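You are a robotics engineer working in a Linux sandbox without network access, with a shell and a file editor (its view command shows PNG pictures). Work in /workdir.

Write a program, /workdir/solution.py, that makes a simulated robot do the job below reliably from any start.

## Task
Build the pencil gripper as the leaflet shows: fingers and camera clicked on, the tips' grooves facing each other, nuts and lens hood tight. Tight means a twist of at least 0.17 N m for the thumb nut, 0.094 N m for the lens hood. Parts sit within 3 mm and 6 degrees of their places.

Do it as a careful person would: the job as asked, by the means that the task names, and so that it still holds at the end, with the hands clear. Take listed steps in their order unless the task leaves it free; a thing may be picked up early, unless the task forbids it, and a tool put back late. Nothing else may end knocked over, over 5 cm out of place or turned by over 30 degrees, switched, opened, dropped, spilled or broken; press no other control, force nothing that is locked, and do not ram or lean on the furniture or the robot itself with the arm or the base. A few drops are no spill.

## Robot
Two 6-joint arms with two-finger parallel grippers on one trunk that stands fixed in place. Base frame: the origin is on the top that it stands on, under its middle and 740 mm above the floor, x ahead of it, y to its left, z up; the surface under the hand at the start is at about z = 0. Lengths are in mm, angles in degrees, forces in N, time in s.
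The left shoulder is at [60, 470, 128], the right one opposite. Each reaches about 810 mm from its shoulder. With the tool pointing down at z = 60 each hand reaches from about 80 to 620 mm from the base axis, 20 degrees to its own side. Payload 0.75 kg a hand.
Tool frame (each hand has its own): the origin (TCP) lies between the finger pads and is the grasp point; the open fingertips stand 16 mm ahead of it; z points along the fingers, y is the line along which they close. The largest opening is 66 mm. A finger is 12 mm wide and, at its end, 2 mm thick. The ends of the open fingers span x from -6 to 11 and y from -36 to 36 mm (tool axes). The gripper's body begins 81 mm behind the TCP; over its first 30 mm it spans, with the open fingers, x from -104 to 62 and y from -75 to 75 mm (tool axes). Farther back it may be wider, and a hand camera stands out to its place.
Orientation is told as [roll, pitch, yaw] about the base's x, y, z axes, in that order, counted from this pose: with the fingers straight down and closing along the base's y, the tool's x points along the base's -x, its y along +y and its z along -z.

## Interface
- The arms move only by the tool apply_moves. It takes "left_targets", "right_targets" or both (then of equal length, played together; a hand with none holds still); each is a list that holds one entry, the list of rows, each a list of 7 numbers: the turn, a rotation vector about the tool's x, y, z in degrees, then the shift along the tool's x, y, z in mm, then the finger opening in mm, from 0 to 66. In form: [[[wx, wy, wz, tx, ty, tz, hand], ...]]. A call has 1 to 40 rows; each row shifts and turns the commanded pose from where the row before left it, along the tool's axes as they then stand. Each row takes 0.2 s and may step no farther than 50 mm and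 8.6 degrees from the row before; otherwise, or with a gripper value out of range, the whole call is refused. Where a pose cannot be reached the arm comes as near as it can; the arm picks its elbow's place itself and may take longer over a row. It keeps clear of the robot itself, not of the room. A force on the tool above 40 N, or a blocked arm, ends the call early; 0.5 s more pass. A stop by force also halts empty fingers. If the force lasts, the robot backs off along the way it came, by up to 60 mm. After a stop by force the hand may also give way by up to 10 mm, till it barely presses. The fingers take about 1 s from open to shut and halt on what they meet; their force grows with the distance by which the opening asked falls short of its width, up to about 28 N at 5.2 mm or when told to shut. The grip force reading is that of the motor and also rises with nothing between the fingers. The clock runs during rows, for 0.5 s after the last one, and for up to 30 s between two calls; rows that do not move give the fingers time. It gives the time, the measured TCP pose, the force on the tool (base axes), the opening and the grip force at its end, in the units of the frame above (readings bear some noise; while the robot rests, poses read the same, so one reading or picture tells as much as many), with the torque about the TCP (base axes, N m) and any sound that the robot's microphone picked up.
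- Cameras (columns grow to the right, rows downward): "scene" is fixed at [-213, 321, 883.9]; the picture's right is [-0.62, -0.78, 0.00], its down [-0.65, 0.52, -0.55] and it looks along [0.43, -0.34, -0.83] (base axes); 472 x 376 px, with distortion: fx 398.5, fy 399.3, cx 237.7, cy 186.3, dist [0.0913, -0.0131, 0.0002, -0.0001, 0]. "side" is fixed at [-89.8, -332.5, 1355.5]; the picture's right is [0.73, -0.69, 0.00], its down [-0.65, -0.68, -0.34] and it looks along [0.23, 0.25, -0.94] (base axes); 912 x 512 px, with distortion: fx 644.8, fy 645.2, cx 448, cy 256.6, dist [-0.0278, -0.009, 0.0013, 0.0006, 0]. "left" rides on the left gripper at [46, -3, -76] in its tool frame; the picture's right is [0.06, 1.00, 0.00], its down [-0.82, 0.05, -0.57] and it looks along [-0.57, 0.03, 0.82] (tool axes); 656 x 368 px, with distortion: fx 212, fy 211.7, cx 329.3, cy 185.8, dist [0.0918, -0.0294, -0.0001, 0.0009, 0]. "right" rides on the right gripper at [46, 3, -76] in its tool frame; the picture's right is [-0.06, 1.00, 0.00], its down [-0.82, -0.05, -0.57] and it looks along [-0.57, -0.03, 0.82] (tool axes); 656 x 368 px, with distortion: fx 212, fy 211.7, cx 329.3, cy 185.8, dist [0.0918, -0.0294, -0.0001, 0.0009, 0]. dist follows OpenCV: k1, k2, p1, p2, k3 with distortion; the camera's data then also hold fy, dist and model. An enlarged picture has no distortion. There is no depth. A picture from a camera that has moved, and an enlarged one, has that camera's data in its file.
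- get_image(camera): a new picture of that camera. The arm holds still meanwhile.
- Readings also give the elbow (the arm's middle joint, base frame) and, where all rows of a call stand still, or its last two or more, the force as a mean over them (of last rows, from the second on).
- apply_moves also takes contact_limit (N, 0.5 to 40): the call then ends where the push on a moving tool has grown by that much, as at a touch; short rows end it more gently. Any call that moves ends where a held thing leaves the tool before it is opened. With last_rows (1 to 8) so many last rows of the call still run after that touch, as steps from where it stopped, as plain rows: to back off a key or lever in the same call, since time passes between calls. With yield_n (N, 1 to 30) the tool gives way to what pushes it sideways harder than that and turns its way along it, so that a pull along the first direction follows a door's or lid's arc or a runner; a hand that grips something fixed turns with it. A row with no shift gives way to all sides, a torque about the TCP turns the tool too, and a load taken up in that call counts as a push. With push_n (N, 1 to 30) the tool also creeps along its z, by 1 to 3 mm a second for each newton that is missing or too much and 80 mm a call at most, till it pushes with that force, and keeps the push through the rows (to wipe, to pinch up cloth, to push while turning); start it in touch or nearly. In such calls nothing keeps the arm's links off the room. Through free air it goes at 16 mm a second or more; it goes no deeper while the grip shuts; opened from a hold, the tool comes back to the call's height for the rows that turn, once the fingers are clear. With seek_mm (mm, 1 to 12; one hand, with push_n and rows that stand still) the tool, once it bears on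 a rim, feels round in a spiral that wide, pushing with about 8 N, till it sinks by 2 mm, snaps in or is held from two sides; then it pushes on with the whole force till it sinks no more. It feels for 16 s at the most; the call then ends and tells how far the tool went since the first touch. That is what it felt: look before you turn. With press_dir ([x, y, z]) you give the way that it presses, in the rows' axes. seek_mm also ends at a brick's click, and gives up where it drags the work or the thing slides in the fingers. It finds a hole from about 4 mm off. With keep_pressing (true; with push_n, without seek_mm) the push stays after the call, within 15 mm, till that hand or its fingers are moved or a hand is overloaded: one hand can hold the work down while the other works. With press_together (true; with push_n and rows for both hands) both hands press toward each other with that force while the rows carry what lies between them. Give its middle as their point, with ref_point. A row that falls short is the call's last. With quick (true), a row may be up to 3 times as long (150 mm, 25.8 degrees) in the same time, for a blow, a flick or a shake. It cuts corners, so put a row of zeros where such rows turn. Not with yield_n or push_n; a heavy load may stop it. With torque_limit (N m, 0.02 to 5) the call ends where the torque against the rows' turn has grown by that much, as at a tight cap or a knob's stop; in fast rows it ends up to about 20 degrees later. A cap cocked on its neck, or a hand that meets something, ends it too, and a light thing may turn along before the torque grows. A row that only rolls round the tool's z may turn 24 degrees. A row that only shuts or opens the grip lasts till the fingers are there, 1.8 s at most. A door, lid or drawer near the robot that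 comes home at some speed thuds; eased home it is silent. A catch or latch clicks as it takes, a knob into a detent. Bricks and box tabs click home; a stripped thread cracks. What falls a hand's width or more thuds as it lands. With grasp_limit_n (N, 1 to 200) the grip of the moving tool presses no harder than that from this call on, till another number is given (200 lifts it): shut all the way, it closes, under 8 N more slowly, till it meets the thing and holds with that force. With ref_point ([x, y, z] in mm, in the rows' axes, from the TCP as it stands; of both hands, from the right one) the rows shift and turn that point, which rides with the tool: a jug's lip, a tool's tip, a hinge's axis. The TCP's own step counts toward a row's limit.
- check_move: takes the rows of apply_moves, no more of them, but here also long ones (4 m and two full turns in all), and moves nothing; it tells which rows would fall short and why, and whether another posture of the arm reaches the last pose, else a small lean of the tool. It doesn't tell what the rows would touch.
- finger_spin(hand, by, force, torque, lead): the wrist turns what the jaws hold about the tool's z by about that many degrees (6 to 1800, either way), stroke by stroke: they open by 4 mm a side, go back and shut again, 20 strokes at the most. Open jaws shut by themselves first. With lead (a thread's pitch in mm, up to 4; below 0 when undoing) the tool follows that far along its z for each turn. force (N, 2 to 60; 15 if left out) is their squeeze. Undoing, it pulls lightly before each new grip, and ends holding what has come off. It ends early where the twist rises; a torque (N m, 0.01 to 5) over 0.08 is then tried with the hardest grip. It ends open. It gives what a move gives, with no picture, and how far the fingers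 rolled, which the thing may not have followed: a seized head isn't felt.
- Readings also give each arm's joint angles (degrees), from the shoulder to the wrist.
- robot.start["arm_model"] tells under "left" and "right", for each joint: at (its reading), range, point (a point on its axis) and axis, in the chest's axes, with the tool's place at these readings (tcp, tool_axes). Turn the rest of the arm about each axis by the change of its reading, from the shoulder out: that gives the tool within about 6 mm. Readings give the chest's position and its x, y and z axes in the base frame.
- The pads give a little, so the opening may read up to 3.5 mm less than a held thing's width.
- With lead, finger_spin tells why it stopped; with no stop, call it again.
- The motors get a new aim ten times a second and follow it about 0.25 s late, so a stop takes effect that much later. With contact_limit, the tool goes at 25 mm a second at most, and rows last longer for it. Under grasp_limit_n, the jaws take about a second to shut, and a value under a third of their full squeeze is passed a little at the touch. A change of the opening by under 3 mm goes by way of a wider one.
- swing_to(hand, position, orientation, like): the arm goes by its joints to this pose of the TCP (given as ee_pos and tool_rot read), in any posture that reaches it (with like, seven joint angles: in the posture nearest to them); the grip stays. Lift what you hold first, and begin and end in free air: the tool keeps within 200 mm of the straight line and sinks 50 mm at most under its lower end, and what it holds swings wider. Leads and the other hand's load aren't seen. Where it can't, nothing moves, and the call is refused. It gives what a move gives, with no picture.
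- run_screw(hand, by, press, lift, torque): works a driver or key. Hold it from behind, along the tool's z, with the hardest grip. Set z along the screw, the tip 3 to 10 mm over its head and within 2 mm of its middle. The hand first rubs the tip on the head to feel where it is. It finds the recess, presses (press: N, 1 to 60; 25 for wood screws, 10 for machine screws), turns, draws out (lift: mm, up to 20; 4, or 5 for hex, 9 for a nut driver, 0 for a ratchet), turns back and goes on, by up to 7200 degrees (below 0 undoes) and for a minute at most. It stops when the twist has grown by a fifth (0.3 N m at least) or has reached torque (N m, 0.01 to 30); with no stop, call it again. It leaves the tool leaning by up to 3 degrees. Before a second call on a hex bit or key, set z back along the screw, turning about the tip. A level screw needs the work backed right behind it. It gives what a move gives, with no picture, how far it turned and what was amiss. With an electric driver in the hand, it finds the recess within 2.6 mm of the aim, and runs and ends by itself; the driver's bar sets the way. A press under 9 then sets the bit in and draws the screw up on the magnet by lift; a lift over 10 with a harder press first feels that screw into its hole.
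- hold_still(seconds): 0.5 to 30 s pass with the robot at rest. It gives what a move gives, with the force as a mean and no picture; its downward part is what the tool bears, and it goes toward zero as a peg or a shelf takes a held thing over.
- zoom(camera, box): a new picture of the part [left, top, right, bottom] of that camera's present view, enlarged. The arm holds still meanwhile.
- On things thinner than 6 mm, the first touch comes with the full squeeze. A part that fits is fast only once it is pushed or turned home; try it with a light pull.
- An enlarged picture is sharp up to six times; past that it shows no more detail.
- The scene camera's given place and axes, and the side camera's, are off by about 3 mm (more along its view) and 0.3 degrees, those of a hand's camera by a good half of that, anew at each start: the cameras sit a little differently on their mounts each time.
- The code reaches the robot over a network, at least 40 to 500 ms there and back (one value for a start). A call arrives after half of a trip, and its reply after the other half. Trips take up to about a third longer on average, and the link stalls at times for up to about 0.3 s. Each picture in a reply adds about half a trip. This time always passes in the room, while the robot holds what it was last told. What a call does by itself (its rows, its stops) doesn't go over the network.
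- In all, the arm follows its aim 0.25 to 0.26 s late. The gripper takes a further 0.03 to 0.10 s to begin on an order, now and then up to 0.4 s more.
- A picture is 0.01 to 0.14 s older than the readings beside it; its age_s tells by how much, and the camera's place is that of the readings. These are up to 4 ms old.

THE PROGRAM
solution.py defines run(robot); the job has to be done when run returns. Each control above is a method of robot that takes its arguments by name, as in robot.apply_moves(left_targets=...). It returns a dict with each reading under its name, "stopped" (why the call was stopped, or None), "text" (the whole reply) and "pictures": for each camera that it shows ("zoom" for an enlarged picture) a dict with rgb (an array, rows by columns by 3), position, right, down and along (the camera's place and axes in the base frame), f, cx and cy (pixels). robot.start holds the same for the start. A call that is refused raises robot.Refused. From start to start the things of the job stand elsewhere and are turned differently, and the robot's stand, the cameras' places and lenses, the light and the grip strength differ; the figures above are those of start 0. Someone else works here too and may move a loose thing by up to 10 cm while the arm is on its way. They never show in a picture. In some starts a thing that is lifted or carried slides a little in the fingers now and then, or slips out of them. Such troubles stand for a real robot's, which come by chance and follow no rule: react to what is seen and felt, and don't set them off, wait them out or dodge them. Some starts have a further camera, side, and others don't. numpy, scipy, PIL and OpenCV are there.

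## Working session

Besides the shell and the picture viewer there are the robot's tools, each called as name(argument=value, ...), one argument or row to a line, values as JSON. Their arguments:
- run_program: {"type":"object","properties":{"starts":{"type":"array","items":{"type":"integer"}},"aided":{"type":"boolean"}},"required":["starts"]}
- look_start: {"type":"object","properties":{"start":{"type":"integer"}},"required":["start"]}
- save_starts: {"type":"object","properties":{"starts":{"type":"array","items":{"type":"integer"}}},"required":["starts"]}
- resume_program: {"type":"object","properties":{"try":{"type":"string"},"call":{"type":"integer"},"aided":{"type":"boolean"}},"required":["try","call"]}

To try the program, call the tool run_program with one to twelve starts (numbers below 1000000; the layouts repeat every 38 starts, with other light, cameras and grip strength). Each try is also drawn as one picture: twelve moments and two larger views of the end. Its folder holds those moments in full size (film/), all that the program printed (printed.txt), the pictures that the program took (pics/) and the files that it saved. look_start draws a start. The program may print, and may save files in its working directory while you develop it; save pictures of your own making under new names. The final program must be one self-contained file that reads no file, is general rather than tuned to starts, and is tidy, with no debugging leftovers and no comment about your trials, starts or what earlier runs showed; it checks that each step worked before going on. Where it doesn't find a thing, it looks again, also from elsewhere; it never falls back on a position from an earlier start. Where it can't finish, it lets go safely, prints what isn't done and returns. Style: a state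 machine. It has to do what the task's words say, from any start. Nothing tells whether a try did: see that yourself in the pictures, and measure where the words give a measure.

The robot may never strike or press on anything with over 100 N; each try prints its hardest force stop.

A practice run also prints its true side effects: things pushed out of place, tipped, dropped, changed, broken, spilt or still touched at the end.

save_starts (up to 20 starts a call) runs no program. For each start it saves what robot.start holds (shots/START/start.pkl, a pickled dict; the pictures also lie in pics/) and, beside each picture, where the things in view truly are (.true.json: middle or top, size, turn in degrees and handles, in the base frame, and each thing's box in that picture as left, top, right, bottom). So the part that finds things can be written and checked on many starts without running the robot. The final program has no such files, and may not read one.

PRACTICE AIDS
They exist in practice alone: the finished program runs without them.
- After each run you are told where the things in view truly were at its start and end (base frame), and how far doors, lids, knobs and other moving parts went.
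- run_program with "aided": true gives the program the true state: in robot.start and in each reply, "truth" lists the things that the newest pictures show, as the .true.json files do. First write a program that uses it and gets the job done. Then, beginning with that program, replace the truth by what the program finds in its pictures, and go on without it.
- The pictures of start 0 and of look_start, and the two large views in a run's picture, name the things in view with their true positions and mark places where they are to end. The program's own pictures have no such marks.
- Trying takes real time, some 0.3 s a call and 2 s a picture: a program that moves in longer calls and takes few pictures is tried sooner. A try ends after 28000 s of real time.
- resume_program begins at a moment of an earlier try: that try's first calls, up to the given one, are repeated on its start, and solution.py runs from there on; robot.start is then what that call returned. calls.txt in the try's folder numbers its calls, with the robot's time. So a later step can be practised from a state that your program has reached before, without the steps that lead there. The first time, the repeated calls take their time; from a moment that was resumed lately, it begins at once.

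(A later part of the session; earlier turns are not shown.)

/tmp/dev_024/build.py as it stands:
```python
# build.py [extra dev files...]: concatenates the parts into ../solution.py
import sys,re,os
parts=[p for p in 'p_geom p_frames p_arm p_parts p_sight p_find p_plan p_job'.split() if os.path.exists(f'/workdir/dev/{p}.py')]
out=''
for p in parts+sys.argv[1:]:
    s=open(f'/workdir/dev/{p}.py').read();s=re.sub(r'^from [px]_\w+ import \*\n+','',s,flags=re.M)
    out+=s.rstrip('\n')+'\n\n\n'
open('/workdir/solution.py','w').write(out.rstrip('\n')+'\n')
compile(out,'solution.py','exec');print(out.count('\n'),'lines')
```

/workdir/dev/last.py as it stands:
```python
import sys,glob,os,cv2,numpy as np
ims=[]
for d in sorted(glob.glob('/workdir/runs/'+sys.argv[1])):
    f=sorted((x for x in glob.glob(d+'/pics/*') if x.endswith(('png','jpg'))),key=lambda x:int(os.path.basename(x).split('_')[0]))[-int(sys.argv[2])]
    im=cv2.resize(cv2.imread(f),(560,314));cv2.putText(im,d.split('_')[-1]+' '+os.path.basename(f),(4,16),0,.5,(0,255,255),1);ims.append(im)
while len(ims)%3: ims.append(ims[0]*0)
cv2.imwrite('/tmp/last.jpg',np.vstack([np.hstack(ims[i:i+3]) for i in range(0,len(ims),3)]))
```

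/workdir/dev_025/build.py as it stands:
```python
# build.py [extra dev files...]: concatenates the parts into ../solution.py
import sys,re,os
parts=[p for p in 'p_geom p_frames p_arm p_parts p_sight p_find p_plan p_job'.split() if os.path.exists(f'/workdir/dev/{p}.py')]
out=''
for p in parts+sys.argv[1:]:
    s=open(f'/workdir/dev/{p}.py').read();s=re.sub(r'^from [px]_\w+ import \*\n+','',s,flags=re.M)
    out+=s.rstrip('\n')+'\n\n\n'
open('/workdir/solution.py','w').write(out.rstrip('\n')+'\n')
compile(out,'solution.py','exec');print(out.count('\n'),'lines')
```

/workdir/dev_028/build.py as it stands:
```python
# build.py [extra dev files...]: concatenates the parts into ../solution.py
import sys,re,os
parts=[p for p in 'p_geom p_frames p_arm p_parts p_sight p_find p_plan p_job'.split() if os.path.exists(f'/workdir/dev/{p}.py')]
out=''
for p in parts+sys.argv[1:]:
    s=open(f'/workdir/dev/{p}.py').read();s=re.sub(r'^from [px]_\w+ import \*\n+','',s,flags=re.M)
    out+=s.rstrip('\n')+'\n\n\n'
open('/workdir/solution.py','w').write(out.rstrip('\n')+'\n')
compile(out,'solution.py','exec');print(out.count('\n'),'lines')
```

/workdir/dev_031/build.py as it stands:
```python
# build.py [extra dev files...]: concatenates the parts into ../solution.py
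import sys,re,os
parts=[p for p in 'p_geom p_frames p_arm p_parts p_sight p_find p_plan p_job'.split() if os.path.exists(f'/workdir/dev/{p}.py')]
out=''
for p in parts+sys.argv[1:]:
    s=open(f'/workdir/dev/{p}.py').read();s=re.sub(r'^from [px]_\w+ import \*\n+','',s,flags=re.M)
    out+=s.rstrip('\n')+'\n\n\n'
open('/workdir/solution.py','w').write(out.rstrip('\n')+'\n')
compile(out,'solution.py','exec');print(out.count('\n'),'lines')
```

View /tmp/last.jpg

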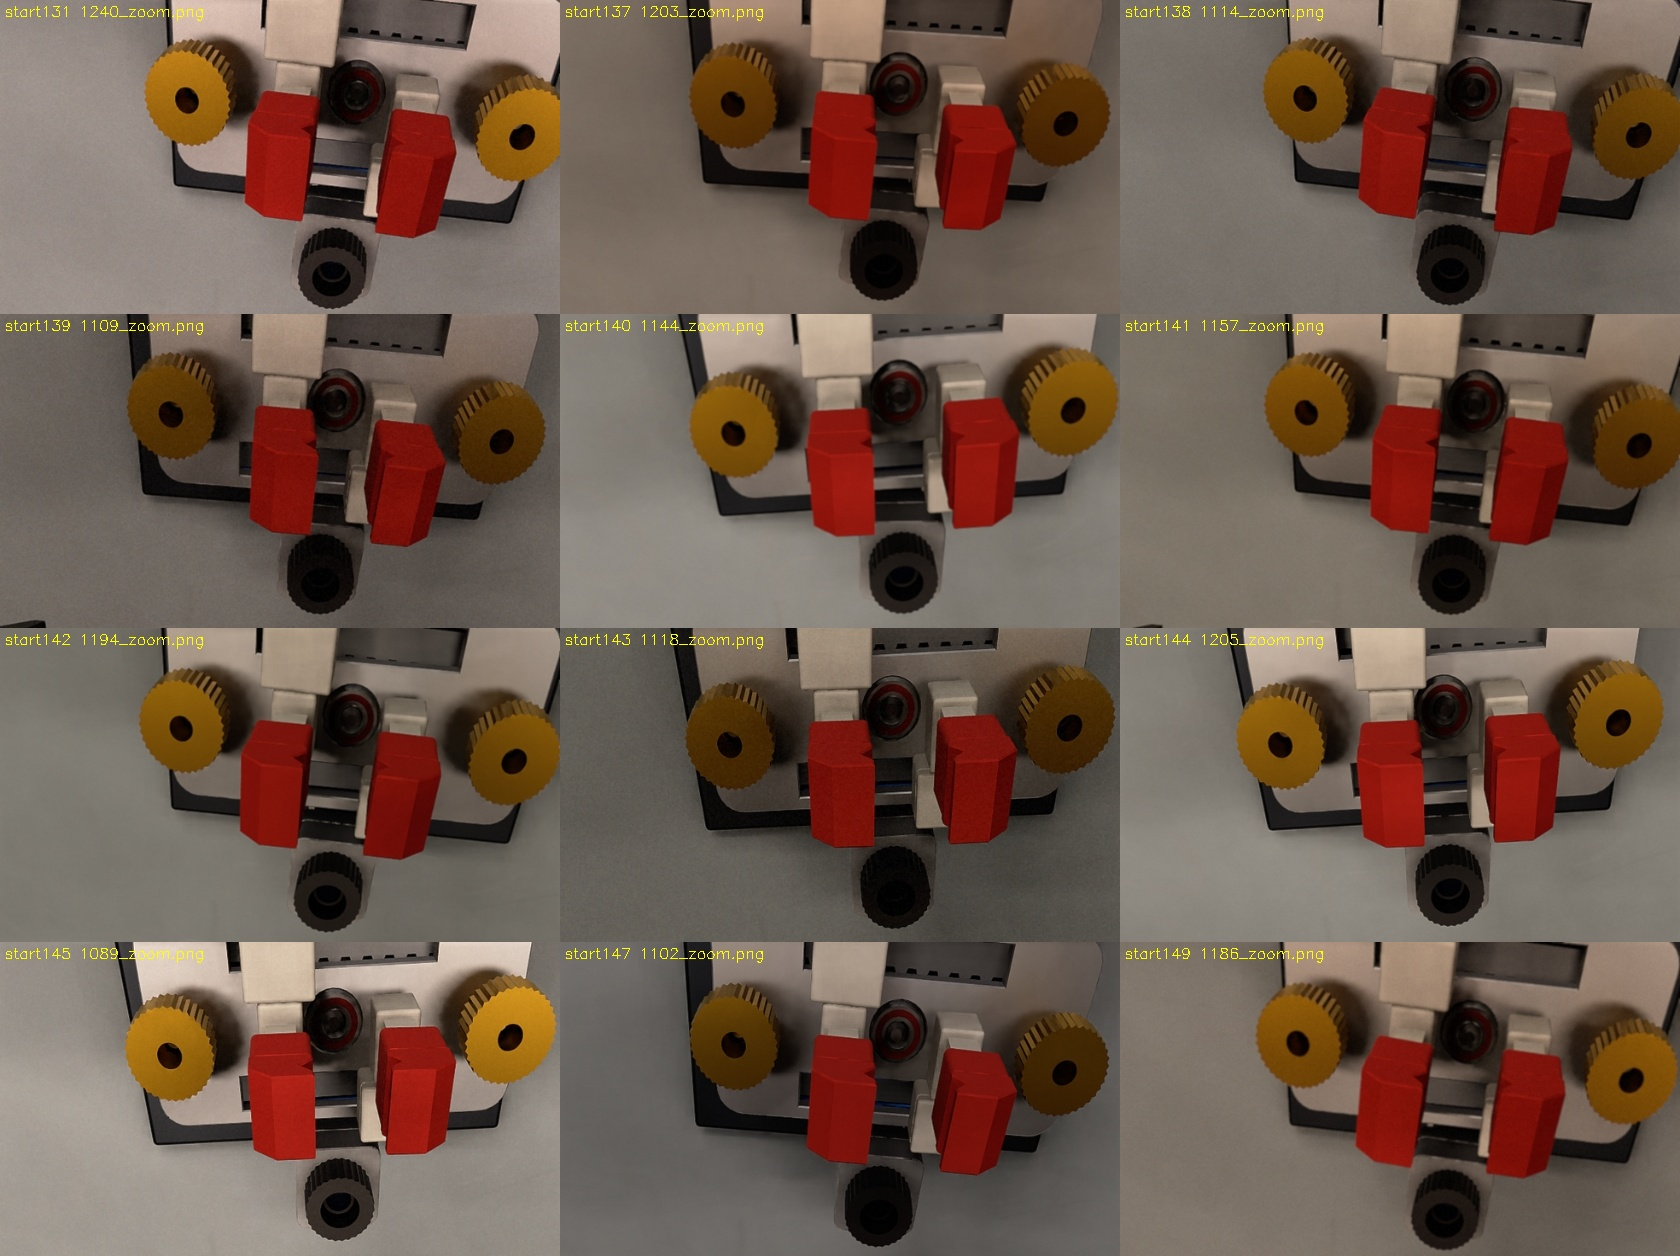

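View /tmp/brd.jpg

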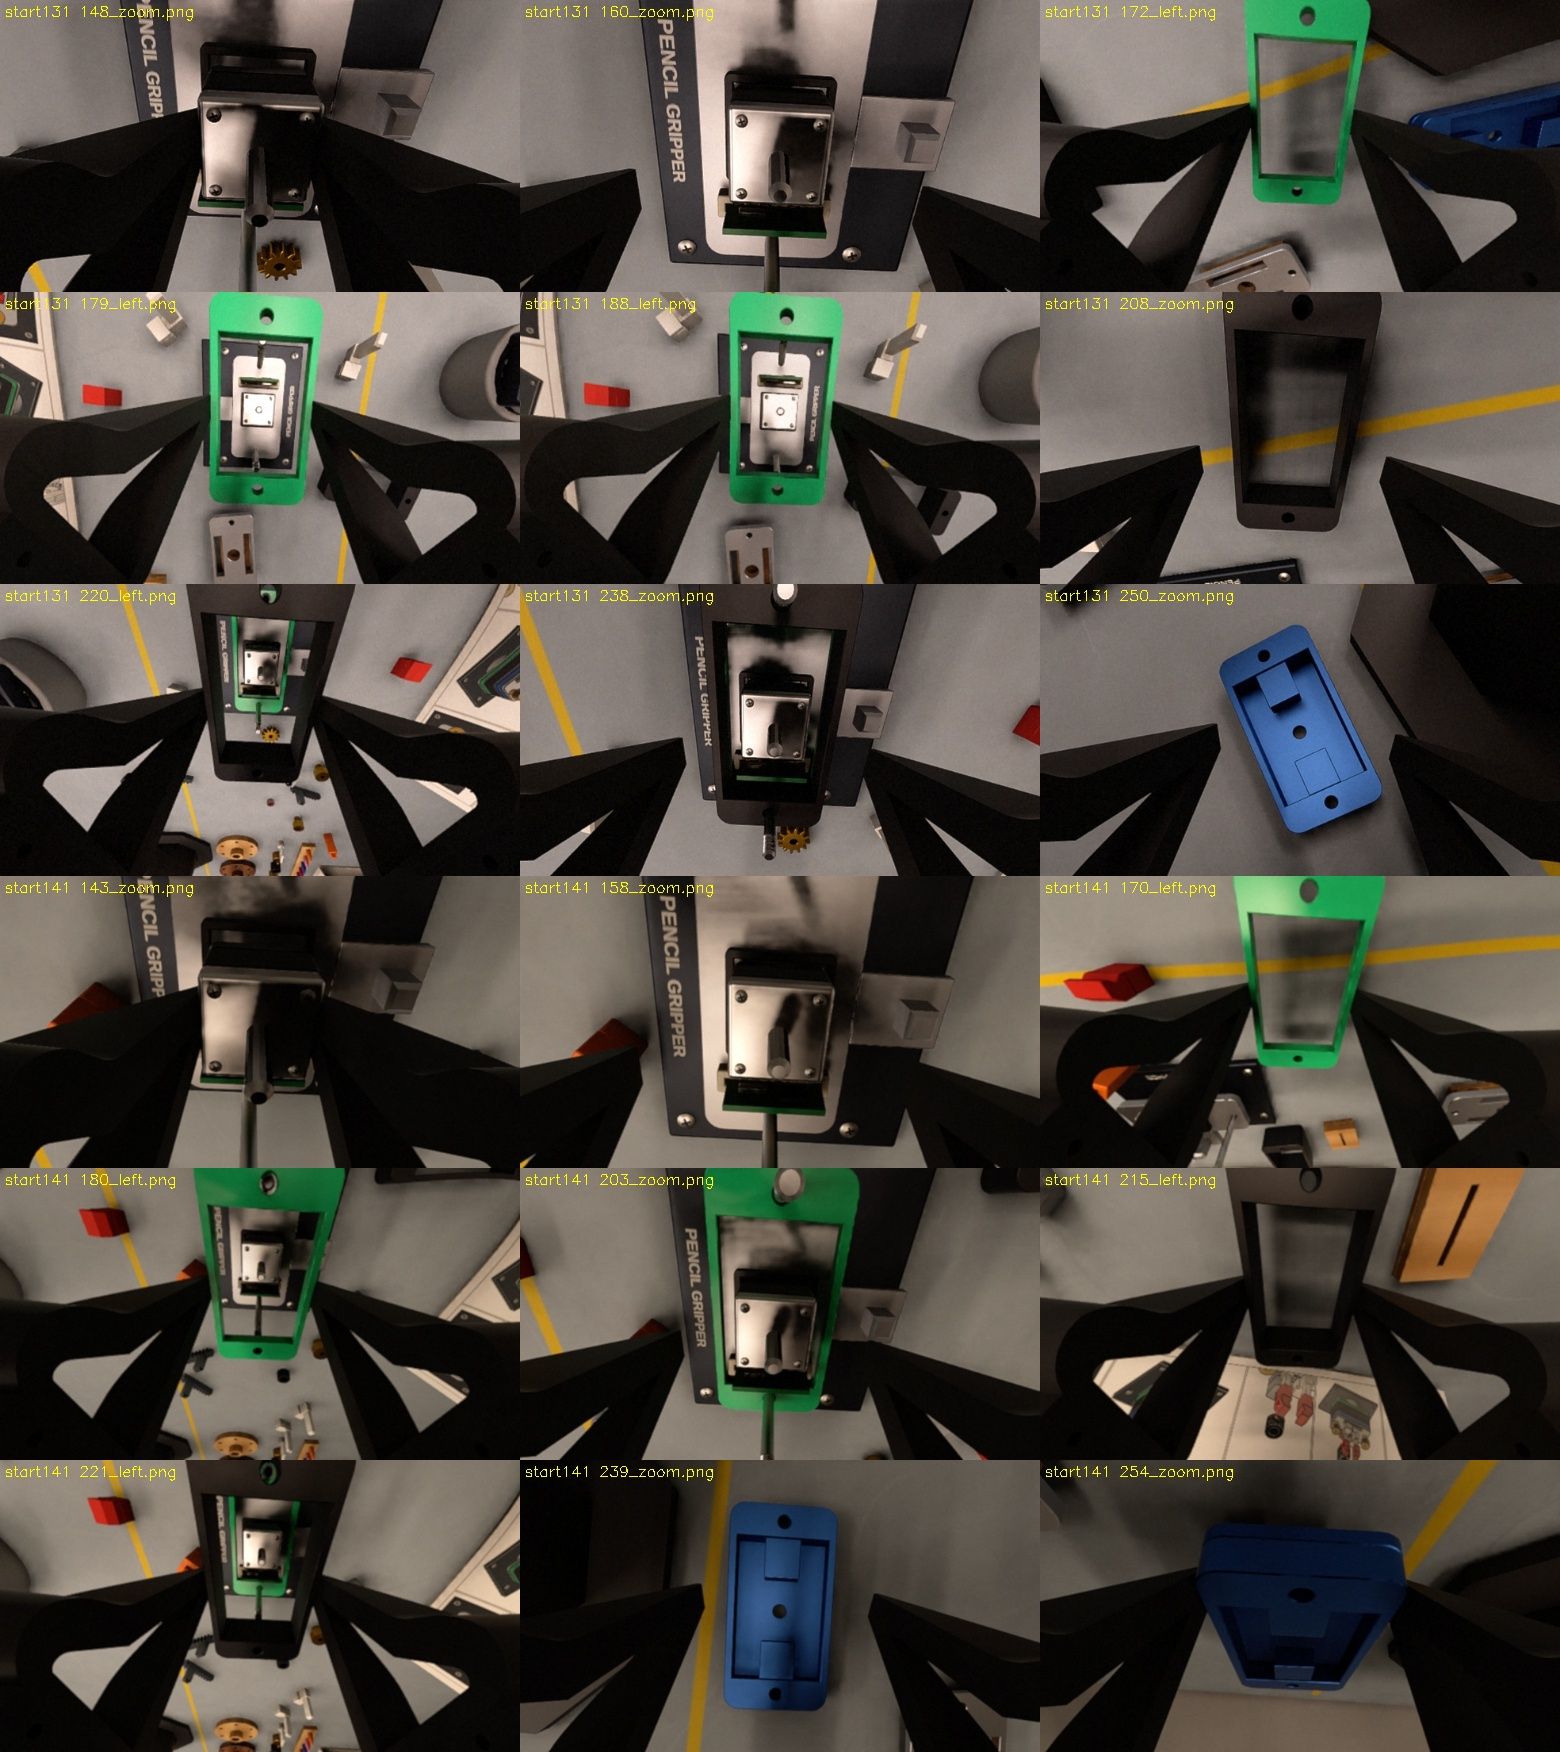

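```bash
cd /workdir/dev; python build.py x_debug; python - <<'E'
import random
random.seed(5)
L=[9,18,32,34,2,4,7,8,11,12,19,21]
print([38*random.randrange(30,20000)+l for l in L])
E
```

```text
2705 lines
[319209, 447582, 661156, 37274, 580908, 311224, 65709, 196430, 142093, 464068, 585219, 308163]
```

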